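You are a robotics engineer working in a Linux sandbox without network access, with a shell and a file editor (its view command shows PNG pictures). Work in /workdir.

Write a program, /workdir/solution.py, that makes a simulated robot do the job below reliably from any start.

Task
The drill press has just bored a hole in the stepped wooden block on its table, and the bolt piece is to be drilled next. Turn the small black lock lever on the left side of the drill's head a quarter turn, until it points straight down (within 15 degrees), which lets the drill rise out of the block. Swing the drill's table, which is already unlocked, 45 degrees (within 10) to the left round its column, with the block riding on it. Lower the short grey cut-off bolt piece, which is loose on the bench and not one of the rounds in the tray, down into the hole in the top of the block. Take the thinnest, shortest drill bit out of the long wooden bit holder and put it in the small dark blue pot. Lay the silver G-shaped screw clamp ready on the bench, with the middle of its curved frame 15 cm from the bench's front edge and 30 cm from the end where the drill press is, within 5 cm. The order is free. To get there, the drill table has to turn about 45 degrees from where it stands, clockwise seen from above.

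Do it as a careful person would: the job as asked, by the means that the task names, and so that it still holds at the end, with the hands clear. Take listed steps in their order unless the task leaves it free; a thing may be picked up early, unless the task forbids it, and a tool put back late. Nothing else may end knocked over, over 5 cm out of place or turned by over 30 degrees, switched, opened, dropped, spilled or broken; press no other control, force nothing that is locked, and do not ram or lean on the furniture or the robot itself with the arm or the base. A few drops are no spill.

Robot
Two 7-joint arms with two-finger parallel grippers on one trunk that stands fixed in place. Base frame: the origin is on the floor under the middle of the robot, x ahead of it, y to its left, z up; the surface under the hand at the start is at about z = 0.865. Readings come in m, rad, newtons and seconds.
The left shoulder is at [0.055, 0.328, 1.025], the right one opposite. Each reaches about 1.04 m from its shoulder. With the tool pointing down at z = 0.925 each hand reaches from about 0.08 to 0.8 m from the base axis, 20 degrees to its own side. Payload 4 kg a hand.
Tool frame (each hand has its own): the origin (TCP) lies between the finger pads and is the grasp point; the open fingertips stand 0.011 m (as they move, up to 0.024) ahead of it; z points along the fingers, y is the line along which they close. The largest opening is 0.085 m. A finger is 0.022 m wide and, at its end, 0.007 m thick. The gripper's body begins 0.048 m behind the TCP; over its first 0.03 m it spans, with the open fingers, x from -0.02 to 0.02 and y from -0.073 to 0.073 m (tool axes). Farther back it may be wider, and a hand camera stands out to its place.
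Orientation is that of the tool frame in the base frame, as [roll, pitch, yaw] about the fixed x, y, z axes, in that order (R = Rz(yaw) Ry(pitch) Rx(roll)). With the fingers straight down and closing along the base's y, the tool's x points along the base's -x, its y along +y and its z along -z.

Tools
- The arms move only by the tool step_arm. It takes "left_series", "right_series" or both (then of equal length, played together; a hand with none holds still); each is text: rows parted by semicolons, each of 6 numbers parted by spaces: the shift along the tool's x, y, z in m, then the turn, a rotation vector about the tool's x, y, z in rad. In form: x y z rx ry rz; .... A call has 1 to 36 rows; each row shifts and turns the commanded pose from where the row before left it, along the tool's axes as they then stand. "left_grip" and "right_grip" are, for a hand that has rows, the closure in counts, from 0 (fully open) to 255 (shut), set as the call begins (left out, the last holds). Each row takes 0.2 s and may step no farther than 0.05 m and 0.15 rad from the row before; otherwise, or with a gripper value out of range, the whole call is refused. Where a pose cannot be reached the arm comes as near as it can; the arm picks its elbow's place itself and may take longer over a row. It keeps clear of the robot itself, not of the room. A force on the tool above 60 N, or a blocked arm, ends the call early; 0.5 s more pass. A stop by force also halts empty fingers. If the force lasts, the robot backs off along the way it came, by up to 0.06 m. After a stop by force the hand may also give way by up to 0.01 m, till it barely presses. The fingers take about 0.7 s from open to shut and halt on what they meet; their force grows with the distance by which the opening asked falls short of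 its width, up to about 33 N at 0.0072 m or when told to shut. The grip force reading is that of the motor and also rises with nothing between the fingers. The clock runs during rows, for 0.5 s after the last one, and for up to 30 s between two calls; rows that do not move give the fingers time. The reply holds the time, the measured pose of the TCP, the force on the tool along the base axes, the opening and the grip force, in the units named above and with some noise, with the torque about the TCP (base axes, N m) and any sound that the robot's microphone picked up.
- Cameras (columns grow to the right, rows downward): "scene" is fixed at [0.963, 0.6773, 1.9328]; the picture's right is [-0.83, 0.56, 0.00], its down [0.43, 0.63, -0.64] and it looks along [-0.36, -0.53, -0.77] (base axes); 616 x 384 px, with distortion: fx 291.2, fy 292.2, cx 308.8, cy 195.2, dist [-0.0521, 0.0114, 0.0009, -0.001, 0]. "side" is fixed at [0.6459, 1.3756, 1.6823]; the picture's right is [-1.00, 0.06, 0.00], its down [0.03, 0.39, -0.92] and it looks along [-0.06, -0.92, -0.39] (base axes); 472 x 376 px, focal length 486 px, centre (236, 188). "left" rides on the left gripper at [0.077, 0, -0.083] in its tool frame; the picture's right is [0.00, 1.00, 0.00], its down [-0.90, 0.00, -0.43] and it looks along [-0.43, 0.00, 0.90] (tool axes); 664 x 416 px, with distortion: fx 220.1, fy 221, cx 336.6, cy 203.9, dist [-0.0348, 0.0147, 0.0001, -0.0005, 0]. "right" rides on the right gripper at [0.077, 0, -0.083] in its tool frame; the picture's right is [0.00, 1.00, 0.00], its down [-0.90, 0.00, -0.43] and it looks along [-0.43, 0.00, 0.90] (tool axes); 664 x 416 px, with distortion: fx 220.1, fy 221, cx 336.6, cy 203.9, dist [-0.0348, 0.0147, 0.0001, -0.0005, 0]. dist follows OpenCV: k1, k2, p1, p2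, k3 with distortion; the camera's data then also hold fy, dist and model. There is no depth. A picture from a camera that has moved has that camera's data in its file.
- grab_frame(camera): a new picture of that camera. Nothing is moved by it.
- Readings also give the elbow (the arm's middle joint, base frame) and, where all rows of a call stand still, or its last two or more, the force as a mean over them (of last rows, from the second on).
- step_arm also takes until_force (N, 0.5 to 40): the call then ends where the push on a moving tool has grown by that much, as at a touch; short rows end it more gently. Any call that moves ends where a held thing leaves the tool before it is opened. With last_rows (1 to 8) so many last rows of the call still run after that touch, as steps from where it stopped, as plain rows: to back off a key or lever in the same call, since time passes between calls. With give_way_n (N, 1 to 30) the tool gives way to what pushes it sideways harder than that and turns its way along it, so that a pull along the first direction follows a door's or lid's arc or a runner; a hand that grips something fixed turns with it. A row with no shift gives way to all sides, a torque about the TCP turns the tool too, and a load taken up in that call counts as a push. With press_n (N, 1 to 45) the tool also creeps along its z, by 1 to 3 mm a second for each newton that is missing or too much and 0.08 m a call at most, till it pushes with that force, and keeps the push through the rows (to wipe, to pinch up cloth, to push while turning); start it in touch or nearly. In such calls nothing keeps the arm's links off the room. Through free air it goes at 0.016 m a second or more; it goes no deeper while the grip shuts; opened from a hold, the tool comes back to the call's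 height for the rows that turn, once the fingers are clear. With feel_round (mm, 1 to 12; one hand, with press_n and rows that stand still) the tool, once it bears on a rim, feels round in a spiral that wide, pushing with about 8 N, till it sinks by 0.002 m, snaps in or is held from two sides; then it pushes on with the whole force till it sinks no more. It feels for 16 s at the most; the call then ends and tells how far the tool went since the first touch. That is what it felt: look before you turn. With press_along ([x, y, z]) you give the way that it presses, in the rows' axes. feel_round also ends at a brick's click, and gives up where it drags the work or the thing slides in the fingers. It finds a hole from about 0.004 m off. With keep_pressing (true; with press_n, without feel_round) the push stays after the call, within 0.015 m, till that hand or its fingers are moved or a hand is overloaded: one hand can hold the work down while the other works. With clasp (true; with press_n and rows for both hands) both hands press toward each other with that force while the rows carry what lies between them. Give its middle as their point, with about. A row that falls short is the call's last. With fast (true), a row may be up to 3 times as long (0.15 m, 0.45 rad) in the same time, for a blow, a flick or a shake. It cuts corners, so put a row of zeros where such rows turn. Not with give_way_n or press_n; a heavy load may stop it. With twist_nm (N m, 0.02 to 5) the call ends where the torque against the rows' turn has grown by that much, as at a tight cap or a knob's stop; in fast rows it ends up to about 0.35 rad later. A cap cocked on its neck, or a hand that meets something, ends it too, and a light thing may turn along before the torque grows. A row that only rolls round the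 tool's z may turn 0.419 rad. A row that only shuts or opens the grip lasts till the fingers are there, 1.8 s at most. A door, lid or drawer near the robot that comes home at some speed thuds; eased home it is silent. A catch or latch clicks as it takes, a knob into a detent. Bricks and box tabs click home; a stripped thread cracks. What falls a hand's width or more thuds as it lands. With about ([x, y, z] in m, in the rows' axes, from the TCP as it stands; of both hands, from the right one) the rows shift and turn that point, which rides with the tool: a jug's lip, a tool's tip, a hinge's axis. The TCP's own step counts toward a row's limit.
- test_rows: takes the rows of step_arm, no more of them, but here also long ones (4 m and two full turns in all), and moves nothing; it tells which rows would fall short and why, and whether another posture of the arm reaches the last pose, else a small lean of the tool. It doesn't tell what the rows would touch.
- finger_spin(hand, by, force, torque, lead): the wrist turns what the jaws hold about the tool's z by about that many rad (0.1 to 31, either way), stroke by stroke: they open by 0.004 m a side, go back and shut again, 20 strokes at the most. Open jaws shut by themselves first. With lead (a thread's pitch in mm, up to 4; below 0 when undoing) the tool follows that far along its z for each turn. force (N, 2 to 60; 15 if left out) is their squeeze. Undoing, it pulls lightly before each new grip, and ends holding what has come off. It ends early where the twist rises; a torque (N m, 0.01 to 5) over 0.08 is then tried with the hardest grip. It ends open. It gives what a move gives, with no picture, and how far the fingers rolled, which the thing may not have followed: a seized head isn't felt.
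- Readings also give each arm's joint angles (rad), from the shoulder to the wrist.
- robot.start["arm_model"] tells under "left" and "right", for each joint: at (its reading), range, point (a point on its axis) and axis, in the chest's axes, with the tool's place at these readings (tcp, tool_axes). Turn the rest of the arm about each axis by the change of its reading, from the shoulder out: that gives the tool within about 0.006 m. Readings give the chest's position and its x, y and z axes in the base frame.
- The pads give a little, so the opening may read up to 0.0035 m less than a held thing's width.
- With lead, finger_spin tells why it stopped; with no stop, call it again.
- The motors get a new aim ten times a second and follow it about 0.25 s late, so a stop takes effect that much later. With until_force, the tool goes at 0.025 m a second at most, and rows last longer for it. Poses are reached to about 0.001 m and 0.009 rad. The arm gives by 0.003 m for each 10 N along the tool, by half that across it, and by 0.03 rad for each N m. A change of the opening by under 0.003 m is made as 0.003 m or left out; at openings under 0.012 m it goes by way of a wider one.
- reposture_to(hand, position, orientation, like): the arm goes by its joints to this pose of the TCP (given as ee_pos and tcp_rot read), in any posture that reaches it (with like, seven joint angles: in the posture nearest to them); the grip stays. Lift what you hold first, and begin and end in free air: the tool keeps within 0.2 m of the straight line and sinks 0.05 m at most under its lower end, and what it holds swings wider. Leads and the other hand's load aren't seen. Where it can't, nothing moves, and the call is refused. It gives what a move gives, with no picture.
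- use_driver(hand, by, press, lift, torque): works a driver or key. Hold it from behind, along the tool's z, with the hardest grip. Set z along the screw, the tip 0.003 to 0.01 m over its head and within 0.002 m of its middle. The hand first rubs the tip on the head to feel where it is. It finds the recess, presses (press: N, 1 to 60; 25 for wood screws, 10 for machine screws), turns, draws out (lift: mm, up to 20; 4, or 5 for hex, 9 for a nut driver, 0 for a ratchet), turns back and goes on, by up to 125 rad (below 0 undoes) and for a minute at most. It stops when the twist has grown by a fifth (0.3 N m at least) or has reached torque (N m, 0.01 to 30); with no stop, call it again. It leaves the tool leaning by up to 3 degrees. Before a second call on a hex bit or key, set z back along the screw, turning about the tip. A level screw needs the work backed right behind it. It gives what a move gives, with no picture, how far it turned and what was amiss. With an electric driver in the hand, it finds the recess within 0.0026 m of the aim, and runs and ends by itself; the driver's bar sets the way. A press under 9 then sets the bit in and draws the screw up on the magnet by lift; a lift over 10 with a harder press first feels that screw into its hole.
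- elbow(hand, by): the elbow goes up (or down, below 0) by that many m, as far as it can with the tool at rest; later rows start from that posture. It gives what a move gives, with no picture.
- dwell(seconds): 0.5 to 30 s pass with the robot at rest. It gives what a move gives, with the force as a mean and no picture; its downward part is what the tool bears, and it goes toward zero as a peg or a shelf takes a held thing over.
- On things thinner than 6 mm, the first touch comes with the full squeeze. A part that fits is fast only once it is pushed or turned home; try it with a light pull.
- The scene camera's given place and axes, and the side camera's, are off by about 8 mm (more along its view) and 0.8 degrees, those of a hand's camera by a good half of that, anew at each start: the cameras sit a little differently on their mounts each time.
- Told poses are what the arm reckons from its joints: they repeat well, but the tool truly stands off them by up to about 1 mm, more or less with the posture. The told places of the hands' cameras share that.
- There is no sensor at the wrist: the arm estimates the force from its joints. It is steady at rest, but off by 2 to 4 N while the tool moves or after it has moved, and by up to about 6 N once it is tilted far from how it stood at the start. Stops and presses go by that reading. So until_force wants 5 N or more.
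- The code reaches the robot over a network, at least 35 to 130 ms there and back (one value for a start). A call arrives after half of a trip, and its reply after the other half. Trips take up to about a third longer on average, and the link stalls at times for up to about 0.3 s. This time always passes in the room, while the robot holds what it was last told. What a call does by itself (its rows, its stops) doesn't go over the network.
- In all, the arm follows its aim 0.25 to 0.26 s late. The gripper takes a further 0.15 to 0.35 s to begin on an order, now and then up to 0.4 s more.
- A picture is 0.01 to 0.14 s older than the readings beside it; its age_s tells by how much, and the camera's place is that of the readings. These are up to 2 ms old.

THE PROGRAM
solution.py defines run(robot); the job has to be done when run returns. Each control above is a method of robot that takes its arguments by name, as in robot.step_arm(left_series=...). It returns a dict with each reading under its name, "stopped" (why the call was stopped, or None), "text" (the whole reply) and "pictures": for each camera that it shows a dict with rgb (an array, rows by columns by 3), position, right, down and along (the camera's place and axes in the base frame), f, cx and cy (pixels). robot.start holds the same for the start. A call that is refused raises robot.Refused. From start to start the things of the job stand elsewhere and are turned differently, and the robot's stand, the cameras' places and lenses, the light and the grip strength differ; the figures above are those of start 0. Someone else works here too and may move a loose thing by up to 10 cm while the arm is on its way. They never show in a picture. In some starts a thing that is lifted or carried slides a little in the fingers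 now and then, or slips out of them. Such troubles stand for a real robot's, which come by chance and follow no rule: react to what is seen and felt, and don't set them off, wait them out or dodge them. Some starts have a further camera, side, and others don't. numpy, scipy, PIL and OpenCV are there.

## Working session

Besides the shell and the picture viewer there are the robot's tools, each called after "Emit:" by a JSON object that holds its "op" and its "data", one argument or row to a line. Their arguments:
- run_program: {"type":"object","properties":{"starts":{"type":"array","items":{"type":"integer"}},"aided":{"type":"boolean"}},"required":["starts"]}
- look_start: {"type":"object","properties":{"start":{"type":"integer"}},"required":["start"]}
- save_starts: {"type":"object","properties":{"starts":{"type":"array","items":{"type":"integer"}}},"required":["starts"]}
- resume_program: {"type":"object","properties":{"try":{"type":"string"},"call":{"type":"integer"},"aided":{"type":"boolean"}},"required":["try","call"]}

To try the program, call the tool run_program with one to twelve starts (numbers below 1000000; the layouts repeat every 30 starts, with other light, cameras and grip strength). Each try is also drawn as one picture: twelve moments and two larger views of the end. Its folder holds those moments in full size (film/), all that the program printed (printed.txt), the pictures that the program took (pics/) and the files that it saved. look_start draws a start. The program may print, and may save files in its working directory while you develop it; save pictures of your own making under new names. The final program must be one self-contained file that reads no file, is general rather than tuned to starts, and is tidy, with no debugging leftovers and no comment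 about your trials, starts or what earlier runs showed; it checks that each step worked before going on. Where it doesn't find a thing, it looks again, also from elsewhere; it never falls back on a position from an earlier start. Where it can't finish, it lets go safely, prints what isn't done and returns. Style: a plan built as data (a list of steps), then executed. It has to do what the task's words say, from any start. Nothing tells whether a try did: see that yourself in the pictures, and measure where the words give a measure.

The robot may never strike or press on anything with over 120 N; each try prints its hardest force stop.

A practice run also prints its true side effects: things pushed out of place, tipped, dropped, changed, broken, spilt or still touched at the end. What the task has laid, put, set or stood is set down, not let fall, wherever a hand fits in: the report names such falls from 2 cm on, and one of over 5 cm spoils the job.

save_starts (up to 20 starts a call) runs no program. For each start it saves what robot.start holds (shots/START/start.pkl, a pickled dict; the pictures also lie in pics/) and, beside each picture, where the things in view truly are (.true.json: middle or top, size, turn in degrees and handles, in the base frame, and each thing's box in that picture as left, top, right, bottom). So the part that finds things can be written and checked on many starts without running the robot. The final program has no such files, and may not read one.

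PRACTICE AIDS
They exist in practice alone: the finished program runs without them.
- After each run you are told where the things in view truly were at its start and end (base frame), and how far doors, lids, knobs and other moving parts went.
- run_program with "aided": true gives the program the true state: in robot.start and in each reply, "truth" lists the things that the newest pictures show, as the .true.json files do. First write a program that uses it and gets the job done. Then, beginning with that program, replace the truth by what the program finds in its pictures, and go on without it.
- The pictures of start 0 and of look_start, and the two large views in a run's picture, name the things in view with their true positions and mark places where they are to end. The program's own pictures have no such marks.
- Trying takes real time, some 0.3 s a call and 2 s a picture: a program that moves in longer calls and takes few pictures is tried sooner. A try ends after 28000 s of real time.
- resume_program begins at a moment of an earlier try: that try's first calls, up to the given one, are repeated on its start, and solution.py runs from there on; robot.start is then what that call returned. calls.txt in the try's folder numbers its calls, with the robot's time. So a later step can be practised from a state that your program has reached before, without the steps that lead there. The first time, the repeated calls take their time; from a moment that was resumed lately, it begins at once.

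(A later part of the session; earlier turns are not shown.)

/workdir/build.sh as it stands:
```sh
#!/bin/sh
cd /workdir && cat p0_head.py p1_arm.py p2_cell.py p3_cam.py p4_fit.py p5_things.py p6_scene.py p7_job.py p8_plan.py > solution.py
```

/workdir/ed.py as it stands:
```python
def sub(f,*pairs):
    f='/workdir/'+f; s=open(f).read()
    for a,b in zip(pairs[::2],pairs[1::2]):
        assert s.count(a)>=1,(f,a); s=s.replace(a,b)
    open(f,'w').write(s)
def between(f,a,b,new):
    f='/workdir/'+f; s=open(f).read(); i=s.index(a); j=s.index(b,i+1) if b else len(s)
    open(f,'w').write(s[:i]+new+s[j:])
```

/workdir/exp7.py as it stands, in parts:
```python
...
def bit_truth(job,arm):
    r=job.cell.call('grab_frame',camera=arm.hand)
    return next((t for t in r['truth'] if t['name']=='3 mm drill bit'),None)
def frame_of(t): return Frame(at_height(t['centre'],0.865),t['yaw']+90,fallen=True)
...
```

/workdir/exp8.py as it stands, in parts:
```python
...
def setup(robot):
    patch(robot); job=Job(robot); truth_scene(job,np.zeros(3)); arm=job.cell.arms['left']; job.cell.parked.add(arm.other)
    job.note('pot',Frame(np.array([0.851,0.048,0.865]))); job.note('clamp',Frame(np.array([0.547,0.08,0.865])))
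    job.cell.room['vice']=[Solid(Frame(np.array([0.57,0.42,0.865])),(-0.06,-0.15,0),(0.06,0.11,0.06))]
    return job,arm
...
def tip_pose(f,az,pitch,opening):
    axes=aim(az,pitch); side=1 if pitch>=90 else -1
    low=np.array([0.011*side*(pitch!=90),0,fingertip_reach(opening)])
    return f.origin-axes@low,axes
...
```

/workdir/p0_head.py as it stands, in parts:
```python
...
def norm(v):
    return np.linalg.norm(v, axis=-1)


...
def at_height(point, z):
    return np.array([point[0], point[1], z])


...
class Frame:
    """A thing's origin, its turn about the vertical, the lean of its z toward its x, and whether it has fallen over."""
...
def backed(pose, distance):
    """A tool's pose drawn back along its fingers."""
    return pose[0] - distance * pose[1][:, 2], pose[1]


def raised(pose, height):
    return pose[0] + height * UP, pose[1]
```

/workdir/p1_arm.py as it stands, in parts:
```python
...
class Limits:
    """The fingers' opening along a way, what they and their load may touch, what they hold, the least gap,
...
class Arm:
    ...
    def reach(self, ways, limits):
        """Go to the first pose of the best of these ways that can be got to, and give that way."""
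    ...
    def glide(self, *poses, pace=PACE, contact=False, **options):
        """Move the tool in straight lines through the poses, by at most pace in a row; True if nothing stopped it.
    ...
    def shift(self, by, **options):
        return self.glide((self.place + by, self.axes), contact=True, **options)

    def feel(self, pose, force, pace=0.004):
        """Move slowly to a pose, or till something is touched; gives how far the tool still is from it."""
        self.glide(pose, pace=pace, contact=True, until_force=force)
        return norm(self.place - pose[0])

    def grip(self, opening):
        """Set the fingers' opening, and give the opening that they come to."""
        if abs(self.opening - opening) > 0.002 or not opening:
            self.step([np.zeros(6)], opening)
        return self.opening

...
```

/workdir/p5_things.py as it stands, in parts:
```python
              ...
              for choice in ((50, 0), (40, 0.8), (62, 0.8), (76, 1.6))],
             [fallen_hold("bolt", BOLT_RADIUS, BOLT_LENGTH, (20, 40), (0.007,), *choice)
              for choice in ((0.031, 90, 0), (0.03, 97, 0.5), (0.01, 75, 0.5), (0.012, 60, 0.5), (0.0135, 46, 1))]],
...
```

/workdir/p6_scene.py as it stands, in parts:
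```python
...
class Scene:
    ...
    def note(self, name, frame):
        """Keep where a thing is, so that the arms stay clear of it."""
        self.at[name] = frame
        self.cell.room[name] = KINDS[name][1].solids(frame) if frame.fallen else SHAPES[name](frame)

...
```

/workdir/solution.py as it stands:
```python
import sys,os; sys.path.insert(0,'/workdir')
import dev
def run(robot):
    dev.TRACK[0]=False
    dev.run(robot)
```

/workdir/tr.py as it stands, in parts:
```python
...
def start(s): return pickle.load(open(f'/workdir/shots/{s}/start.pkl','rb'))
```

```bash
cd /workdir && for d in runs/059_* runs/061_*; do echo "== $d"; grep -E "best_hold|TROUBLE|is_over_pot" $d/log.txt | sed -E 's/cpu.*//' | awk '{$1="";$2="";print}' | tr '\n' '|' | sed -E 's/best_hold bit //g; s/TROUBLE the bit //g' | cut -c1-900; echo; done; sed -n '/^\[134 /,/^\[139 /p' runs/061_start24/log.txt | cut -c1-220; sed -n '/^\[138 /,/^\[141 /p' runs/061_start11/log.txt | cut -c1-220;  sed -n '/^\[168 /,/^\[172 /p' runs/061_start11/log.txt | cut -c1-220
```

```text
== runs/059_start1
  ('left', 42, 0)|  slipped out of the fingers|  ('left', -36, 0)|  is_over_pot True|

== runs/059_start13
  ('left', 42, 0)|  slipped out of the fingers|  ('left', -36, 0)|  is_over_pot True|

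== runs/059_start20
  ('left', 42, 0)|  slipped out of the fingers|  ('left', -36, 0)|  is_over_pot True|

== runs/059_start27
  ('left', 42, 0)|  slipped out of the fingers|  ('left', -36, 0)|  did not come between the fingers|  ('left', -36, 0)|  did not come between the fingers|  ('left', -36, 0)|  did not come between the fingers|  ('left', -36, 0)|  did not come between the fingers|  ('left', -36, 0)|  did not come between the fingers|  ('left', -36, 0)|  did not come between the fingers|  ('left', -36, 0)|  did not come between the fingers|  ('left', -36, 0)|  did not come between the fingers|  ('left', -36, 0)|  did not come between the fingers|  ('left', -36, 0)|  did not come between the fingers|

== runs/059_start8
  ('left', 42, 0)|  slipped out of the fingers|  ('left', -36, 0)|  did not come between the fingers|  ('left', -36, 0)|  did not come between the fingers|  ('left', -36, 0)|  slipped out of the fingers|  ('left', -36, 0)|  is_over_pot True|

== runs/061_start0
  ('left', 42, 0)|  slipped out of the fingers|  ('left', -36, 0)|  did not come between the fingers|  ('left', -44, 0)|  is_over_pot True|

== runs/061_start11
  ('left', 42, 0)|  slipped out of the fingers|  ('left', -36, 0)|  did not come between the fingers|  ('left', -36, 0)|  slipped out of the fingers|  ('left', -36, 0)|  is_over_pot True|

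== runs/061_start14
  ('left', 42, 0)|  slipped out of the fingers|  is not to be seen|  is not to be seen|  is not to be seen|

== runs/061_start24
  ('left', 42, 0)|  slipped out of the fingers|  ('left', -36, 0)|  slipped out of the fingers|  ('left', -36, 0)|  slipped out of the fingers|  ('left', -36, 0)|  slipped out of the fingers|  ('left', -36, 0)|  slipped out of the fingers|  ('left', -36, 0)|  is_over_pot True|

[134 255s] look move_bit/pick/pick/is_still_there
[134 255s]   fit 1.00 d=[ 0.4 -0.7  0. ] 0.9 cpu0.1
[134 255s]   fit 0.91 d=[ 0.5 -0.8  0. ] -0.0 cpu0.1
[134 255s]   likeness 1.00 cpu0.0
[134 255s]   recheck ok cpu0.1
[134 255s]   note bit [0.8375 0.3871 0.865 ] 122.8 FALLEN err [-0.5 -1.9] true [0.838 0.389 0.866] yaw 33.0 tilt 90 cpu0.0
[135 256s] step l [0.8341 0.3915 0.8905] F [-3.2 -0.7  4.5] w 0.0252 f0 {'until_force': 6}  
[136 258s] step l [0.8339 0.3912 0.8907] F [-2.7 -1.2  3.9] w 0.0029 f22 {'left_grip': 255}  
[137 260s]   HELD bit [-11.  -0.  22.] vs foot [ 16. -25.  -0.] tilt 90 yaw 29.0 w 0.0029 T 
[137 260s] step l [0.8344 0.3916 0.9312] F [-2.7 -0.7  0.5] w 0.0029 f22   
[138 264s]   HELD bit [-10.   0.  22.] vs foot [ 15. -25.   0.] tilt 90 yaw 29.0 w 0.0029 T 
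[138 264s] step l [0.8148 0.3898 1.0117] F [-2.9 -0.8 -2. ] w 0.0029 f22   
[139 266s]   HELD bit [-97.  -5. 107.] vs foot [  15.   -9. -119.] tilt 90 yaw -148.0 w 0.0000 T 
[138 245s] look move_bit/pick/pick/is_still_there
[138 245s]   fit 0.96 d=[-1.6  0.4  0. ] -0.1 cpu0.1
[138 245s]   fit 0.86 d=[ 0.2 -0.   0. ] 0.1 cpu0.1
[138 245s]   likeness 0.96 cpu0.0
[138 245s]   recheck ok cpu0.1
[138 245s]   note bit [0.8923 0.2379 0.865 ] 167.0 FALLEN err [-2.7 -0.1] true [0.895 0.238 0.866] yaw 77.0 tilt 90 cpu0.0
[139 247s] step l [0.8893 0.239  0.891 ] F [-3.7  0.2  5.3] w 0.0248 f0 {'until_force': 6}  
[140 249s] step l [0.8895 0.2376 0.8913] F [-2.6 -0.7  5.8] w 0.0028 f38 {'left_grip': 255}  
[141 250s]   HELD bit [-29.   0.  47.] vs foot [ 31.  -8. -31.] tilt 90 yaw 77.0 w 0.0000 T 
[168 287s] look move_bit/pick/pick/is_still_there
[168 287s]   fit 0.95 d=[-0.9 -0.4  0. ] -0.0 cpu0.0
[168 287s]   fit 0.85 d=[ 0.3 -0.   0. ] -0.0 cpu0.1
[168 287s]   likeness 0.95 cpu0.0
[168 287s]   recheck ok cpu0.1
[168 287s]   note bit [0.8923 0.2368 0.865 ] 167.1 FALLEN err [-1.7 -0.2] true [0.894 0.237 0.866] yaw 77.0 tilt 90 cpu0.0
[169 289s] step l [0.8887 0.2374 0.8911] F [-4.1 -0.2  7.3] w 0.0248 f1 {'until_force': 6}  
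[170 290s] step l [0.8895 0.2375 0.8914] F [-2.4 -0.1  5.3] w 0.0028 f38 {'left_grip': 255}  
[171 292s]   HELD bit [-11.  -0.  23.] vs foot [31. -7. -0.] tilt 90 yaw 77.0 w 0.0028 T 
[171 292s] step l [0.8885 0.2379 0.9307] F [-2.1 -2.2 -0.4] w 0.0028 f38   
[172 301s]   HELD bit [-11.   0.  23.] vs foot [ 21. -18.  15.] tilt 60 yaw -6.0 w 0.0028 T 
```

```bash
cd /workdir && cat exp7.py exp8.py; cat runs/054_start0/solution.py | head -30; cat runs/053_start0/solution.py | head; head -3 runs/053_start0/calls.txt; tail -3 runs/053_start0/calls.txt
```

```text
import dev
from dev import *
def truth_scene(job,shift):
    B=job.at['bench']=Frame(np.array([0.2,-0.38,0.865])+shift); job.cell.room.update(bench_room(B)); d=B.moved((0.581,0.08,0))
    job.note('drill',d); job.note('table',d); job.note_head(d); job.note_block_under_drill(); job.note('holder',B.moved((0.71,0.816,0)))
    return B
def bit_truth(job,arm):
    r=job.cell.call('grab_frame',camera=arm.hand)
    return next((t for t in r['truth'] if t['name']=='3 mm drill bit'),None)
def frame_of(t): return Frame(at_height(t['centre'],0.865),t['yaw']+90,fallen=True)
def run(robot,trials,start,home):
    patch(robot); job=Job(robot); B=truth_scene(job,np.array([0,-0.05,0])); arm=job.cell.arms['left']; job.cell.parked.add(arm.other)
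    job.note('pot',Frame(np.array([0.814,0.14,0.865]))); job.note('clamp',Frame(np.array([0.544,0.097,0.865])))
    f=Frame(at_height(start,0.865),start[2],fallen=True); rnd=np.random.default_rng(1)
    for pitch,pinch,skew,twice in trials:
        hold=fallen_hold('bit',BIT_RADIUS,BIT_LENGTH,pinch,pitch,0); hold.grasps=[g for g in hold.grasps if abs(g[3]-skew/15)<0.01]
        try:
            for _ in range(3):
                job.note('bit',f); arm.grip(hold.opening); way=arm.reach(*job.taking(hold)); t=bit_truth(job,arm)
                if not t or norm(frame_of(t).origin-f.origin)<0.0015 and abs((frame_of(t).yaw-f.yaw+90)%180-90)<3: break
                f=frame_of(t)
            err=np.r_[rnd.normal(size=2)*0.001,0]; pose=way.poses[1][0]+err,way.poses[1][1]
            arm.feel(pose,9); arm.feel(raised(pose,-0.006),6,0.001); z1=arm.place[2]-pose[0][2]
            w=arm.grip(0); z2=arm.place[2]-pose[0][2]
            if twice: arm.grip(0.012); arm.feel(raised(pose,-0.006),6,0.001); w=arm.grip(0)
            arm.shift(LIFT*UP,pace=0.006); w2=arm.opening; w3=0
            if w2>0.002:
                del job.cell.room['bit']; arm.hold=hold; p=(arm.place,arm.axes)
                goal=Frame(at_height(home,0.865),home[2]+rnd.uniform(-15,15),fallen=True)
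                try:
                    h2=replace(hold,grasps=fallen_hold('bit',BIT_RADIUS,BIT_LENGTH,pinch,pitch,0).grasps[::5])
                    way=arm.reach(*setting([goal],h2)); job.cell.call('dwell',seconds=10); w3=arm.opening; t=bit_truth(job,arm)
                    off=t and (((np.array(t['centre'])-arm.place)@arm.axes-(hold.foot+BIT_LENGTH/2*UP@aim(0,hold.pitch)))*1000).round(0)
                    arm.feel(raised(way.poses[1],0.0005),6); arm.hold=None; arm.grip(0.017); arm.shift(LIFT*UP); f=goal
                except Trouble as e: off=str(e); arm.hold=None
            else: off=''
            print(pitch,pinch,'skew',skew,'twice',twice,'z %.1f %.1f'%(z1*1e3,z2*1e3),'w',w,w2,w3,off)
            t=bit_truth(job,arm)
            if t: f=frame_of(t)
        except Trouble as e: print(pitch,pinch,skew,e)
import dev
from dev import *
from exp7 import truth_scene,bit_truth,frame_of
def setup(robot):
    patch(robot); job=Job(robot); truth_scene(job,np.zeros(3)); arm=job.cell.arms['left']; job.cell.parked.add(arm.other)
    job.note('pot',Frame(np.array([0.851,0.048,0.865]))); job.note('clamp',Frame(np.array([0.547,0.08,0.865])))
    job.cell.room['vice']=[Solid(Frame(np.array([0.57,0.42,0.865])),(-0.06,-0.15,0),(0.06,0.11,0.06))]
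    return job,arm
def drop(robot):
    job,arm=setup(robot); arm.hold=HOLDS['bit'][0][0]
    arm.reach([Way([arm.hold.pose(np.array([0.36,0.2,0.868]),az,t)]) for az in range(-60,60,15) for t in (30,40)],Limits(0.03,('bench','clutter'),arm.hold))
    arm.hold=None; arm.grip(0.03); arm.shift(0.1*UP); print(bit_truth(job,arm), CN)
def tip_pose(f,az,pitch,opening):
    axes=aim(az,pitch); side=1 if pitch>=90 else -1
    low=np.array([0.011*side*(pitch!=90),0,fingertip_reach(opening)])
    return f.origin-axes@low,axes
def run(robot,trials,start):
    job,arm=setup(robot); f=Frame(at_height(start,0.865),start[2],fallen=True); rnd=np.random.default_rng(1); home=np.array([0.37,0.15,0.865])
    for mode,pitch,press,ask in trials:
        op=0.069 if mode=='end' else 0.016
        try:
            for _ in range(3):
                job.note('bit',f); arm.grip(op)
                ways=[]
                for flip in (0,180):
                    p=tip_pose(f,f.yaw+flip+90*(mode=='end'),pitch,op); ways.append(Way([backed(p,0.05),raised(p,0.004),p]))
                way=arm.reach(ways,Limits(op,('bit','bench','clutter','tools'),margin=-0.003)); t=bit_truth(job,arm)
                if not t or norm(frame_of(t).origin-f.origin)<0.0015 and abs((frame_of(t).yaw-f.yaw+90)%180-90)<3: break
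                f=frame_of(t)
            err=np.r_[rnd.normal(size=2)*0.0007,0]; pose=way.poses[2][0]+err,way.poses[2][1]
            arm.feel(raised(pose,0.003),9); arm.feel(raised(pose,-0.015),max(press,6),0.001); z1=arm.place[2]-pose[0][2]; F1=arm.read('force')[2]
            if press<6: arm.shift(UP*(0.0015 if mode=='end' else 0.0005))
            arm.step([np.zeros(6)],ask); w=arm.opening; ff=arm.read('finger_force'); z2=arm.place[2]-pose[0][2]; F2=arm.read('force')[2]
            t0=job.cell.reading['t']; arm.shift(0.012*UP,pace=0.006); held=0; lim=0.04 if mode=='end' else 0.002
            k=0
            while arm.opening>lim and held<20 and (k or (bit_truth(job,arm) or {'centre':[0,0,1]})['centre'][2]>0.87):
                held=job.cell.reading['t']-t0; k+=1
                d=(home-f.origin); d=d/max(norm(d)/0.03,1) if k==1 else np.array([0,0.03*(-1)**k,0])
                arm.shift(d); job.cell.call('dwell',seconds=1)
            t=bit_truth(job,arm); up=t and t['centre'][2]>0.87
            print(mode,pitch,'press',press,'ask',ask,'| z %.1f %.1f F %.0f %.0f'%(z1*1e3,z2*1e3,F1,F2),'w',w,'ff',ff,'| held %.0f'%held,'w',arm.opening,'UP' if up else 'down')
            if up: arm.feel(raised((arm.place,arm.axes),-0.02),6,0.002); arm.shift(0.001*UP)
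            arm.grip(op); arm.shift(0.04*UP); t=bit_truth(job,arm)
            if t: f=frame_of(t)
            else: print('not in view')
        except Trouble as e: print(mode,pitch,e)
    print(f.origin,f.yaw)
import sys; sys.path.insert(0,'/workdir')
import exp8
T=[('end',90,6,0),('end',60,6,0),('end',46,6,0),('end',46,6,0.0595),('end',60,3,0),
   ('side',46,6,0),('side',46,6,0.002),('side',46,6,0.001),('side',60,6,0.002),('side',46,15,0.002),
   ('side',90,20,0),('side',90,20,0.002),('side',90,35,0.002),('side',75,20,0.002)]
def run(robot):
    exp8.run(robot,T,(0.387,0.184,152))
import sys; sys.path.insert(0,'/workdir')
import exp8
def run(robot):
    exp8.drop(robot)
1 1.1 s dwell
2 1.1 s grab_frame
3 2.2 s dwell
74 145.3 s step_arm
75 149.0 s step_arm
76 149.1 s grab_frame
```

```bash
cd /workdir && cat > exp10.py <<'EOF'
import dev
from dev import *
from exp7 import bit_truth,frame_of
from exp8 import setup,tip_pose
def run(robot,trials,start):
    job,arm=setup(robot); f=Frame(at_height(start,0.865),start[2],fallen=True); rnd=np.random.default_rng(1); home=np.array([0.39,0.17,0.865]); op=0.025; out={}
    for pitch,pace,*rest in trials:
        try:
            for _ in range(3):
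                job.note('bit',f); arm.grip(op); ways=[]
                for flip in (0,180):
                    p=tip_pose(f,f.yaw+flip,pitch,0.003); ways.append(Way([backed(p,0.05),raised(p,0.004),p],note=f.yaw+flip))
                way=arm.reach(ways,Limits(op,('bit','bench','clutter','tools'),margin=-0.003)); t=bit_truth(job,arm)
                if not t or norm(frame_of(t).origin-f.origin)<0.0015 and abs((frame_of(t).yaw-f.yaw+90)%180-90)<3: break
                f=frame_of(t)
            pose=way.poses[2][0]+np.r_[rnd.normal(size=2)*0.0007,0],way.poses[2][1]; az=way.note
            arm.feel(pose,9); arm.feel(raised((arm.place,arm.axes),-0.005),6,0.001)
            w=arm.grip(0)
            if rest: arm.feel(raised((arm.place,arm.axes),-0.008),rest[0],0.001)
            arm.shift(0.02*UP,pace=0.006); legs=0
            goal_az=-50+360*np.round((az+50)/360) if np.cos(np.radians(az+50))>0 else az
            def at(dy,a,p,h): return tip_pose(Frame(home+[0,dy,h]),goal_az+a,p,0.003)
            for pose in [at(0,0,pitch,0.02),at(0.06,-12,pitch,0.03),at(-0.05,12,25,0.045),at(0.05,-12,pitch,0.03),at(-0.05,12,25,0.045),at(0,0,pitch,0.012)]:
                if arm.opening<0.002: break
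                legs+=1; arm.glide(pose,pace=pace,contact=True)
            ok=arm.opening>0.002; out.setdefault((pitch,pace,*rest),[]).append('ok' if ok else str(legs) if w>0.002 else 'x')
            if ok: arm.feel(raised((arm.place,arm.axes),-0.02),6,0.002); arm.shift(0.001*UP)
            arm.grip(op); arm.glide(raised(backed((arm.place,arm.axes),0.04),0.04),contact=True); t=bit_truth(job,arm)
            if t: f=frame_of(t)
            else: print('not in view')
        except Trouble as e: print(pitch,e)
    for k,v in out.items(): print(k,' '.join(v))
    print(f.origin,f.yaw)
EOF
cat > solution.py <<'EOF'
import sys; sys.path.insert(0,'/workdir')
import exp10
T=[(p,0.006) for _ in range(5) for p in (54,46,38,30)]
def run(robot):
    exp10.run(robot,T,(0.387,0.184,152))
EOF
```

```text
(no output)
```

Emit:
{"op": "resume_program", "data": {
  "try": "053_start0",
  "call": 76,
  "aided": true
}}

```text
start 0: the program ran to its end; ended at 419 s after 167 calls; force stops 0; side effects: none; picture: runs/062_start0/film.png
truly, at the start (base frame, m): quill lock lever middle [0.61, -0.253, 1.272], turned to 90.0 degrees (shut 0.0, open 90.0); drill table middle [0.676, -0.297, 0.978], turned to 0.0 degrees (shut 0.0, open 60.0); cut-off bolt piece middle [0.656, -0.183, 0.878], turned -9.0 degrees; holding block bore top [0.652, -0.311, 1.009], turned -90.0 degrees; 3 mm drill bit middle [0.91, 0.436, 0.903], turned 30.0 degrees; dip pot middle [0.851, 0.048, 0.89], turned 48.0 degrees; rusty screw clamp middle [0.547, 0.077, 0.877], turned -91.0 degrees; workbench top [0.65, 0.54, 0.865], turned -90.0 degrees; chuck sleeve middle [0.652, -0.311, 1.155], turned to 0.0 degrees (shut -290.0, open 700.0); 9.5 mm drill bit middle [0.652, -0.311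, 1.089], turned -90.0 degrees; chuck collar middle [0.652, -0.311, 1.179], turned to -0.0 degrees (shut 0.0, open 360.0); vice screw middle [0.57, 0.369, 0.908], turned to -0.0 degrees (shut -4200.0, open 3540.0); quill middle [0.652, -0.311, 1.256], slid to -0.0 (shut -0.036, open 0.014); split holding block middle [0.652, -0.305, 1.01], turned -90.0 degrees; vice jaw middle [0.57, 0.46, 0.897], slid to -0.0 (shut -0.035, open 0.03); drill vice middle [0.57, 0.447, 0.893], turned -90.0 degrees
truly, at the end (base frame, m): quill lock lever middle [0.61, -0.253, 1.272], turned to 90.0 degrees (shut 0.0, open 90.0); drill table middle [0.676, -0.297, 0.978], turned to 0.0 degrees (shut 0.0, open 60.0); holding block bore top [0.652, -0.311, 1.009], turned -90.0 degrees; 3 mm drill bit middle [0.388, 0.167, 0.866], turned 72.0 degrees; dip pot middle [0.851, 0.048, 0.89], turned 48.0 degrees; rusty screw clamp middle [0.547, 0.077, 0.877], turned -91.0 degrees; workbench top [0.65, 0.54, 0.865], turned -90.0 degrees; clamp pad middle [0.51, 0.067, 0.877], slid to 0.0 (shut -0.034, open 0.058); clamp screw middle [0.508, -0.028, 0.878], turned to 0.0 degrees (shut -6120.0, open 10440.0); vice screw middle [0.57, 0.369, 0.908], turned to -0.0 degrees (shut -4200.0, open 3540.0); thread tap middle [0.675, 0.255, 0.874], turned -10.0 degrees; drill vice middle [0.57, 0.447, 0.893], turned -90.0 degrees; vice jaw middle [0.57, 0.46, 0.897], slid to -0.0 (shut -0.035, open 0.03); stock tray middle [0.71, -0.03, 0.873], turned -90.0 degrees; centre punch middle [0.76, 0.25, 0.869], turned 0.0 degrees; aluminium flat bar middle [0.72, 0.36, 0.87], turned -70.0 degrees
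truly, parts that move: quill lock lever turns from 0 (shut) to 90 (open) degrees: 90 at the start, 90 to 90 on the way, 90 at the end; drill table turns from 0 (shut) to 60 (open) degrees: 0 at the start, 0 to 0 on the way, 0 at the end; chuck sleeve turns from -290 (shut) to 700 (open) degrees: 0 at the start, 0 to 0 on the way, 0 at the end; chuck collar turns from 0 (shut) to 360 (open) degrees: -0 at the start, -0 to -0 on the way, -0 at the end; vice screw turns from -4200 (shut) to 3540 (open) degrees: -0 at the start, -0 to -0 on the way, -0 at the end; quill slides from -36 (shut) to 14 (open) mm: -0 at the start, -0 to -0 on the way, -0 at the end; vice jaw slides from -35 (shut) to 30 (open) mm: -0 at the start, -0 to -0 on the way, -0 at the end; clamp pad slides from -34 (shut) to 58 (open) mm: 0 at the start, 0 to 0 on the way, 0 at the end
38 the left arm finds no clear way
30 the left arm finds no clear way
38 the left arm finds no clear way
30 the left arm finds no clear way
38 the left arm finds no clear way
30 the left arm finds no clear way
38 the left arm finds no clear way
30 the left arm finds no clear way
38 the left arm finds no clear way
30 the left arm finds no clear way
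(54, 0.006) 3 3 3 ok ok
(46, 0.006) 3 3 ok ok 3
[0.388 0.167 0.865] 162.0
```

```bash
cd /workdir && python3 - <<'EOF'
from ed import sub
sub('exp10.py','''            for pose in [at(0,0,pitch,0.02),at(0.06,-12,pitch,0.03),at(-0.05,12,25,0.045),at(0.05,-12,pitch,0.03),at(-0.05,12,25,0.045),at(0,0,pitch,0.012)]:
                if arm.opening<0.002: break
                legs+=1; arm.glide(pose,pace=pace,contact=True)
''','''            L={'shift':[at(0.06,0,pitch,0.035),at(-0.05,0,pitch,0.035)],'pitch':[at(0,0,25,0.035)],'turn':[at(0,-15,pitch,0.035),at(0,15,pitch,0.035)]}
            names=list(rnd.permutation(list(L))); seq=[('lift',at(0,0,pitch,0.035))]+[(n+str(k),p) for n in names for k,p in enumerate(L[n]+[at(0,0,pitch,0.035)])]+[('down',at(0,0,pitch,0.012))]
            for i,(n,pose) in enumerate(seq):
                if arm.opening<0.002: break
                legs='%d:%s'%(i,n); q0=arm.q; t0=job.cell.reading['t']; arm.glide(pose,pace=pace,contact=True); LOG('leg',n,(arm.q-q0).round(1),'%.1f'%(job.cell.reading['t']-t0))
''')
EOF
cat > solution.py <<'EOF'
import sys; sys.path.insert(0,'/workdir')
import exp10
T=[(p,0.006) for _ in range(8) for p in (54,46)]
def run(robot):
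    exp10.run(robot,T,(0.387,0.184,152))
EOF
grep -E "^\[" runs/062_start0/log.txt | grep -E "step l" | sed -n 1,32p | cut -c1-170
```

```text
[1 150s] step l [0.3813 0.186  1.0331] F [-0.7 -1.4  0.2] w 0.0248 f0 {'left_grip': 180}  
[2 151s] step l [0.3813 0.186  1.0331] F [-0.8 -1.5  0.3] w 0.0248 f0   
[6 165s] step l [0.4176 0.1676 0.9311] F [ 0.4 -1.4  0.3] w 0.0248 f0   
[7 165s] step l [0.4174 0.1675 0.9316] F [ 1.1 -1.  -0.4] w 0.0248 f0   
[9 169s] step l [0.3921 0.1829 0.8906] F [-0.6  0.1  2.5] w 0.0248 f0 {'until_force': 9}  
[10 170s] step l [0.3921 0.1829 0.8906] F [-0.4 -0.1  2.9] w 0.0248 f0 {'until_force': 6} stopped in row 5 (left hand): the force on the tool changed by as much as was as
[11 171s] step l [0.3922 0.1829 0.8908] F [-0.1 -0.5  3.4] w 0.0028 f29 {'left_grip': 255}  
[12 173s] step l [0.3918 0.1825 0.9108] F [-0.3 -0.4  1.4] w 0.0028 f29   
[13 174s] step l [0.3949 0.1679 0.9107] F [1.1 1.7 1.1] w 0.0028 f28   
[14 176s] step l [0.3937 0.2261 0.9208] F [ 0.2 -1.2  1.9] w 0.0028 f29   
[15 180s] step l [0.4021 0.1557 0.9273] F [-0.8 -0.7  1.2] w 0.0000 f27  stopped in row 15 (left hand): the held thing left the tool; the commanded pose is now the measur
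[16 181s] step l [0.4021 0.156  0.9272] F [-1.  -0.3  1.2] w 0.0248 f0 {'left_grip': 180}  
[17 182s] step l [0.4031 0.1555 0.9306] F [-1.9 -0.4  1.5] w 0.0248 f0   {'left hand out of reach, approached as far as the arm can': 'row 1 (row 1: joint 6, 7 at its end
[19 183s] step l [0.4033 0.1553 0.9308] F [-1.9 -0.4  1.6] w 0.0248 f0   
[21 188s] step l [0.4226 0.1464 0.925 ] F [0.5 0.8 1.7] w 0.0248 f0   
[22 189s] step l [0.4219 0.147  0.9263] F [-0.4 -0.8  1.2] w 0.0248 f0   
[24 192s] step l [0.3927 0.1631 0.8907] F [0.  0.  1.6] w 0.0248 f0 {'until_force': 9}  
[25 194s] step l [0.3931 0.1632 0.8895] F [0.1 0.  2.5] w 0.0248 f0 {'until_force': 6} stopped in row 5 (left hand): the force on the tool changed by as much as was asked
[26 195s] step l [0.3932 0.1632 0.8898] F [-0.2 -0.1  2.8] w 0.0028 f29 {'left_grip': 255}  
[27 196s] step l [0.3929 0.1632 0.9098] F [-0.4 -0.1  1.8] w 0.0028 f29   
[28 197s] step l [0.3985 0.166  0.9099] F [-0.5  0.1  1.5] w 0.0028 f29   
[29 200s] step l [0.3963 0.2234 0.9199] F [-1.  -0.2  1.5] w 0.0028 f29   
[30 202s] step l [0.4018 0.1644 0.9255] F [ 0.2 -0.8  2.8] w 0.0000 f27  stopped in row 12 (left hand): the held thing left the tool; the commanded pose is now the measur
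[31 204s] step l [0.4018 0.1648 0.9254] F [ 0.1 -0.2  2.9] w 0.0248 f0 {'left_grip': 180}  
[32 205s] step l [0.4018 0.1648 0.9263] F [ 0.1 -0.6  2.3] w 0.0248 f0   {'left hand out of reach, approached as far as the arm can': 'row 1 (row 1: joint 6, 7 at its end
[34 206s] step l [0.4017 0.1647 0.9262] F [ 0.1 -0.7  2.3] w 0.0248 f0   
[36 210s] step l [0.4179 0.1628 0.9309] F [-0.3  1.3  1.7] w 0.0248 f0   
[37 210s] step l [0.4166 0.1627 0.9313] F [-0.5  0.8  0.7] w 0.0248 f0   
[39 214s] step l [0.3899 0.1736 0.8914] F [-0.1 -1.   1.8] w 0.0248 f0 {'until_force': 9}  
[40 215s] step l [0.3901 0.1735 0.8907] F [-0.2 -0.8  2.3] w 0.0248 f0 {'until_force': 6} stopped in row 5 (left hand): the force on the tool changed by as much as was as
[41 216s] step l [0.3902 0.1735 0.8909] F [-0.1 -0.6  2.1] w 0.0028 f29 {'left_grip': 255}  
[42 218s] step l [0.39   0.1735 0.911 ] F [ 1.4 -0.7  0.8] w 0.0028 f30   
```

Emit:
{"op": "resume_program", "data": {
  "try": "053_start0",
  "call": 76,
  "aided": true
}}

```text
start 0: the program ran to its end; ended at 758 s after 326 calls; force stops 0; side effects: none; picture: runs/063_start0/film.png
truly, at the start (base frame, m): quill lock lever middle [0.61, -0.253, 1.272], turned to 90.0 degrees (shut 0.0, open 90.0); drill table middle [0.676, -0.297, 0.978], turned to 0.0 degrees (shut 0.0, open 60.0); cut-off bolt piece middle [0.656, -0.183, 0.878], turned -9.0 degrees; holding block bore top [0.652, -0.311, 1.009], turned -90.0 degrees; 3 mm drill bit middle [0.91, 0.436, 0.903], turned 30.0 degrees; dip pot middle [0.851, 0.048, 0.89], turned 48.0 degrees; rusty screw clamp middle [0.547, 0.077, 0.877], turned -91.0 degrees; workbench top [0.65, 0.54, 0.865], turned -90.0 degrees; chuck sleeve middle [0.652,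 -0.311, 1.155], turned to 0.0 degrees (shut -290.0, open 700.0); 9.5 mm drill bit middle [0.652, -0.311, 1.089], turned -90.0 degrees; chuck collar middle [0.652, -0.311, 1.179], turned to -0.0 degrees (shut 0.0, open 360.0); vice screw middle [0.57, 0.369, 0.908], turned to -0.0 degrees (shut -4200.0, open 3540.0); quill middle [0.652, -0.311, 1.256], slid to -0.0 (shut -0.036, open 0.014); split holding block middle [0.652, -0.305, 1.01], turned -90.0 degrees; vice jaw middle [0.57, 0.46, 0.897], slid to -0.0 (shut -0.035, open 0.03); drill vice middle [0.57, 0.447, 0.893], turned -90.0 degrees
truly, at the end (base frame, m): quill lock lever middle [0.61, -0.253, 1.272], turned to 90.0 degrees (shut 0.0, open 90.0); drill table middle [0.676, -0.297, 0.978], turned to 0.0 degrees (shut 0.0, open 60.0); holding block bore top [0.652, -0.311, 1.009], turned -90.0 degrees; 3 mm drill bit middle [0.391, 0.17, 0.866], turned 47.0 degrees; dip pot middle [0.851, 0.048, 0.89], turned 48.0 degrees; rusty screw clamp middle [0.547, 0.077, 0.877], turned -91.0 degrees; workbench top [0.65, 0.54, 0.865], turned -90.0 degrees; clamp pad middle [0.51, 0.067, 0.877], slid to 0.0 (shut -0.034, open 0.058); clamp screw middle [0.508, -0.028, 0.878], turned to 0.0 degrees (shut -6120.0, open 10440.0); vice screw middle [0.57, 0.369, 0.908], turned to -0.0 degrees (shut -4200.0, open 3540.0); thread tap middle [0.675, 0.255, 0.874], turned -10.0 degrees; drill vice middle [0.57, 0.447, 0.893], turned -90.0 degrees; stock tray middle [0.71, -0.03, 0.873], turned -90.0 degrees; vice jaw middle [0.57, 0.46, 0.897], slid to -0.0 (shut -0.035, open 0.03); centre punch middle [0.76, 0.25, 0.869], turned 0.0 degrees; aluminium flat bar middle [0.72, 0.36, 0.87], turned -70.0 degrees
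truly, parts that move: quill lock lever turns from 0 (shut) to 90 (open) degrees: 90 at the start, 90 to 90 on the way, 90 at the end; drill table turns from 0 (shut) to 60 (open) degrees: 0 at the start, 0 to 0 on the way, 0 at the end; chuck sleeve turns from -290 (shut) to 700 (open) degrees: 0 at the start, 0 to 0 on the way, 0 at the end; chuck collar turns from 0 (shut) to 360 (open) degrees: -0 at the start, -0 to -0 on the way, -0 at the end; vice screw turns from -4200 (shut) to 3540 (open) degrees: -0 at the start, -0 to -0 on the way, -0 at the end; quill slides from -36 (shut) to 14 (open) mm: -0 at the start, -0 to -0 on the way, -0 at the end; vice jaw slides from -35 (shut) to 30 (open) mm: -0 at the start, -0 to -0 on the way, -0 at the end; clamp pad slides from -34 (shut) to 58 (open) mm: 0 at the start, 0 to 0 on the way, 0 at the end
(54, 0.006) 7:pitch0 1:pitch0 7:pitch0 7:pitch0 ok ok ok ok
(46, 0.006) 4:pitch0 1:pitch0 7:pitch0 7:pitch0 ok ok ok ok
[0.391 0.17  0.865] 137.0
```

```bash
cd /workdir && grep -B1 "leg pitch0" runs/063_start0/log.txt | grep -v "^--" | cut -c1-330 | sed -E 's/the commanded pose is now the measured[^{]*//'; grep "reach l" runs/063_start0/log.txt | cut -c1-120
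```

```text
[20 195s] step l [0.4017 0.1637 0.9222] F [-1.1 -0.3  1.1] w 0.0000 f27  stopped in row 12 (left hand): the held thing left the tool; {'stopped in row 12 (left hand)': 'the held thing left the tool; the commanded pose is now the measured one'}
[20 195s] leg pitch0 [-0.3  0.1 -0.6 -0.3  0.3  0.3 -0.3] 3.0
[37 224s] step l [0.4022 0.1626 0.9232] F [-0.1  0.8  1.3] w 0.0000 f27  stopped in row 9 (left hand): the held thing left the tool; {'stopped in row 9 (left hand)': 'the held thing left the tool; the commanded pose is now the measured one'}
[37 224s] leg pitch0 [-0.3  0.1 -0.6 -0.2  0.3  0.2 -0.3] 2.3
[51 249s] step l [0.4001 0.1647 0.9206] F [-0.6  1.   1.1] w 0.0000 f26  stopped in row 15 (left hand): the held thing left the tool; {'left hand out of reach, approached as far as the arm can': 'row 14 (row 14: joint 6, 7 at its end (1 is at the shoulder); short by 0.003 m and 0.07 rad
[51 249s] leg pitch0 [-0.5  0.1 -0.9 -0.3  0.4  0.3 -0.5] 4.6
[65 269s] step l [0.4005 0.1614 0.9215] F [-1.7  0.3  0.7] w 0.0000 f26  stopped in row 10 (left hand): the held thing left the tool; {'stopped in row 10 (left hand)': 'the held thing left the tool; the commanded pose is now the measured one'}
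[65 269s] leg pitch0 [-0.3  0.1 -0.6 -0.2  0.3  0.2 -0.3] 2.3
[85 306s] step l [0.4014 0.1602 0.9219] F [-1.2  1.1  1. ] w 0.0000 f26  stopped in row 15 (left hand): the held thing left the tool; {'stopped in row 15 (left hand)': 'the held thing left the tool; the commanded pose is now the measured one'}
[85 306s] leg pitch0 [-0.2  0.2 -0.4 -0.4  0.2  0.4 -0.2] 3.4
[105 344s] step l [0.4018 0.1592 0.9241] F [-1.1  0.8  0.9] w 0.0000 f26  stopped in row 12 (left hand): the held thing left the tool; {'stopped in row 12 (left hand)': 'the held thing left the tool; the commanded pose is now the measured one'}
[105 344s] leg pitch0 [-0.1  0.1 -0.3 -0.2  0.2  0.2 -0.1] 2.7
[125 381s] step l [0.4011 0.1613 0.9219] F [0.  0.5 0.8] w 0.0000 f26  stopped in row 15 (left hand): the held thing left the tool; {'stopped in row 15 (left hand)': 'the held thing left the tool; the commanded pose is now the measured one'}
[125 381s] leg pitch0 [-0.3  0.2 -0.5 -0.4  0.3  0.4 -0.2] 3.5
[145 420s] step l [0.3999 0.1621 0.9215] F [-1.4  0.2  1.6] w 0.0000 f26  stopped in row 11 (left hand): the held thing left the tool; {'stopped in row 11 (left hand)': 'the held thing left the tool; the commanded pose is now the measured one'}
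[145 420s] leg pitch0 [-0.2  0.1 -0.3 -0.2  0.2  0.2 -0.2] 2.6
[162 448s] step l [0.4005 0.1605 0.9208] F [-0.8  0.9  0.9] w 0.0028 f29   
[162 448s] leg pitch0 [-0.1  0.3 -0.2 -0.4  0.1  0.4 -0.1] 4.0
[187 499s] step l [0.4037 0.1571 0.9258] F [0.1 0.9 2.1] w 0.0028 f29   
[187 499s] leg pitch0 [-0.   0.2  0.  -0.2  0.   0.3  0. ] 3.1
[203 522s] step l [0.3992 0.1613 0.9203] F [-1.5  0.2  2.2] w 0.0028 f29   {'left hand out of reach, approached as far as the arm can': 'row 15 (row 15: joint 6 at its end (1 is at the shoulder); short by 0.003 m and 0.052 rad)'}
[203 522s] leg pitch0 [-0.   0.3  0.  -0.3  0.   0.4  0. ] 3.6
[228 573s] step l [0.4027 0.158  0.9259] F [-0.2  0.2 -0.2] w 0.0028 f28   
[228 573s] leg pitch0 [ 0.   0.2  0.1 -0.2  0.   0.3  0.1] 3.2
[250 615s] step l [0.4002 0.1605 0.9212] F [0.2 0.4 0.7] w 0.0028 f29   
[250 615s] leg pitch0 [-0.1  0.3 -0.2 -0.3  0.1  0.4 -0.1] 3.9
[272 656s] step l [0.3994 0.1606 0.9205] F [-0.2  0.9  1.6] w 0.0028 f29   
[272 656s] leg pitch0 [-0.   0.2 -0.  -0.2  0.   0.3 -0. ] 3.2
[291 690s] step l [0.3999 0.1608 0.9204] F [-0.7  1.2  0.5] w 0.0028 f28   
[291 690s] leg pitch0 [-0.   0.3 -0.  -0.3  0.1  0.4 -0. ] 4.0
[316 740s] step l [0.4006 0.1603 0.9233] F [-1.5  0.6  0.6] w 0.0028 f29   {'left hand out of reach, approached as far as the arm can': 'row 11 (row 11: joint 6 at its end (1 is at the shoulder); short by 0.002 m and 0.07 rad)'}
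[316 740s] leg pitch0 [ 0.1  0.2  0.2 -0.2 -0.1  0.3  0.1] 2.7
[7 165s]   reach l 2 ways az 152 p 54 cost 0.0 q [ 0.9  0.9  0.9  1.3 -0.4  1.8 -2.6] cpu0.5
[27 204s]   reach l 2 ways az 151 p 46 cost 0.0 q [ 0.8  1.   0.7  1.1 -0.3  2.  -2.7] cpu0.2
[44 235s]   reach l 2 ways az 150 p 54 cost 0.0 q [ 0.9  1.   1.   1.3 -0.4  1.9 -2.6] cpu0.3
[58 258s]   reach l 2 ways az 140 p 46 cost 0.0 q [ 0.9  1.   0.9  1.1 -0.3  1.9 -2.6] cpu0.2
[72 276s]   reach l 2 ways az 140 p 54 cost 0.0 q [ 0.9  0.9  0.7  1.3 -0.3  1.8 -2.6] cpu0.2
[92 315s]   reach l 2 ways az 139 p 46 cost 0.0 q [ 0.9  1.   0.7  1.2 -0.2  1.9 -2.6] cpu0.2
[112 351s]   reach l 2 ways az 140 p 54 cost 0.0 q [ 0.9  0.9  0.7  1.3 -0.3  1.8 -2.6] cpu0.2
[132 390s]   reach l 2 ways az 139 p 46 cost 0.0 q [ 0.8  0.9  0.6  1.2 -0.2  1.9 -2.7] cpu0.2
[152 427s]   reach l 2 ways az 137 p 54 cost 0.0 q [ 0.9  0.8  0.6  1.3 -0.2  1.7 -2.7] cpu0.2
[174 469s]   reach l 2 ways az 137 p 46 cost 0.0 q [ 0.8  0.9  0.4  1.1 -0.1  1.9 -2.8] cpu0.0
[196 510s]   reach l 2 ways az 137 p 54 cost 0.0 q [ 0.8  0.8  0.5  1.3 -0.1  1.7 -2.7] cpu0.0
[218 552s]   reach l 2 ways az 137 p 46 cost 0.0 q [ 0.8  1.   0.5  1.1 -0.1  1.9 -2.7] cpu0.0
[240 593s]   reach l 2 ways az 137 p 54 cost 0.0 q [ 0.8  0.8  0.5  1.3 -0.1  1.7 -2.7] cpu0.0
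[262 636s]   reach l 2 ways az 137 p 46 cost 0.0 q [ 0.7  0.9  0.4  1.1 -0.1  1.9 -2.8] cpu0.0
[284 677s]   reach l 2 ways az 137 p 54 cost 0.0 q [ 0.8  0.8  0.4  1.3 -0.1  1.7 -2.8] cpu0.0
[306 720s]   reach l 2 ways az 137 p 46 cost 0.0 q [ 0.7  0.9  0.4  1.1 -0.   1.9 -2.8] cpu0.0
```

```bash
cd /workdir && python3 - <<'EOF'
from ed import sub
sub('p5_things.py','BOLT_LENGTH, (20, 40), (0.007,), *choice)','BOLT_LENGTH, (20, 40), (), *choice)')
EOF
./build.sh && awk 'length>120' solution.py | wc -l && python3 -m pyflakes solution.py 2>/dev/null; python3 -c "import solution" && cp solution.py old/final_064.py && diff old/final_060.py solution.py; cat drops.json
```

```text
0
79a80,84
> def both_ways(*steps):
>     """Zero, and each of the steps to either side."""
>     return [0, *(side * step for step in steps for side in (1, -1))]
> 
> 
634c639
<     for scale, aside, steeper in product((1, 0.85, 1.2, 1.45), (0, -15, 15, -35, 35, -60, 60), (0, -12, 12, 25)):
---
>     for scale, aside, steeper in product((1, 0.85, 1.2, 1.45), both_ways(15, 35, 60), (0, -12, 12, 25)):
1280c1285
< def fallen_hold(name, radius, length, skews, pinch, pitch, cost, pace=PACE):
---
> def fallen_hold(name, radius, length, skews, shifts, pinch, pitch, cost, pace=PACE):
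1283c1288,1289
<     Lowering the wrist raises the rod toward upright. The fingers may come down askew; they turn the rod as they shut.
---
>     Lowering the wrist raises the rod toward upright. Where room is short, the fingers may come down askew or to one
>     side; they turn the rod and draw it over as they shut.
1287,1288c1293,1295
<     grasps = [((length / 2 - pinch) * heading(end) + pinch * heading(end + skew) + radius * UP,
<                end + skew + 180, 90, abs(skew) / 15) for end, skew in product((0, 180), skews)]
---
>     grasps = [((length / 2 - pinch) * heading(end) + about_up(end + skew) @ (pinch, aside, radius),
>                end + skew + 180, 90, abs(skew) / 15 + (aside / 0.006) ** 2)
>               for end, skew, aside in product((0, 180), both_ways(*skews), both_ways(*shifts))]
1304c1311
<              [fallen_hold("bolt", BOLT_RADIUS, BOLT_LENGTH, (0, 20, -20, 40, -40), *choice)
---
>              [fallen_hold("bolt", BOLT_RADIUS, BOLT_LENGTH, (20, 40), (), *choice)
1308c1315
<             [fallen_hold("bit", BIT_RADIUS, BIT_LENGTH, (0, 10, -10, 20, -20), 0.031, pitch, 0, 0.006)
---
>             [fallen_hold("bit", BIT_RADIUS, BIT_LENGTH, (10, 20, 35, 50), (0.007, 0.015), 0.031, pitch, 0, 0.006)
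1710,1711c1717,1720
<         there = arm.feel(grasp_poses(hold, self.at[name])[way.note], 9) < 0.004 and self.is_still_there(name, arm)
<         if there and self.at[name].fallen:  # only fingertips that touch the ground get under the middle of a lying rod
---
>         lies = self.at[name].fallen
>         short = arm.feel(grasp_poses(hold, self.at[name])[way.note], 9)
>         there = short < (0.007 if lies else 0.004) and self.is_still_there(name, arm)
>         if there and lies:  # only fingertips that touch the ground get under the middle of a lying rod
1990c1999
<         return [Frame(goal, yaw + aside).moved(-CLAMP_MIDDLE) for aside in (0, 15, -15, 35, -35, 60, -60)]
---
>         return [Frame(goal, yaw + aside).moved(-CLAMP_MIDDLE) for aside in both_ways(15, 35, 60)]
[]
```

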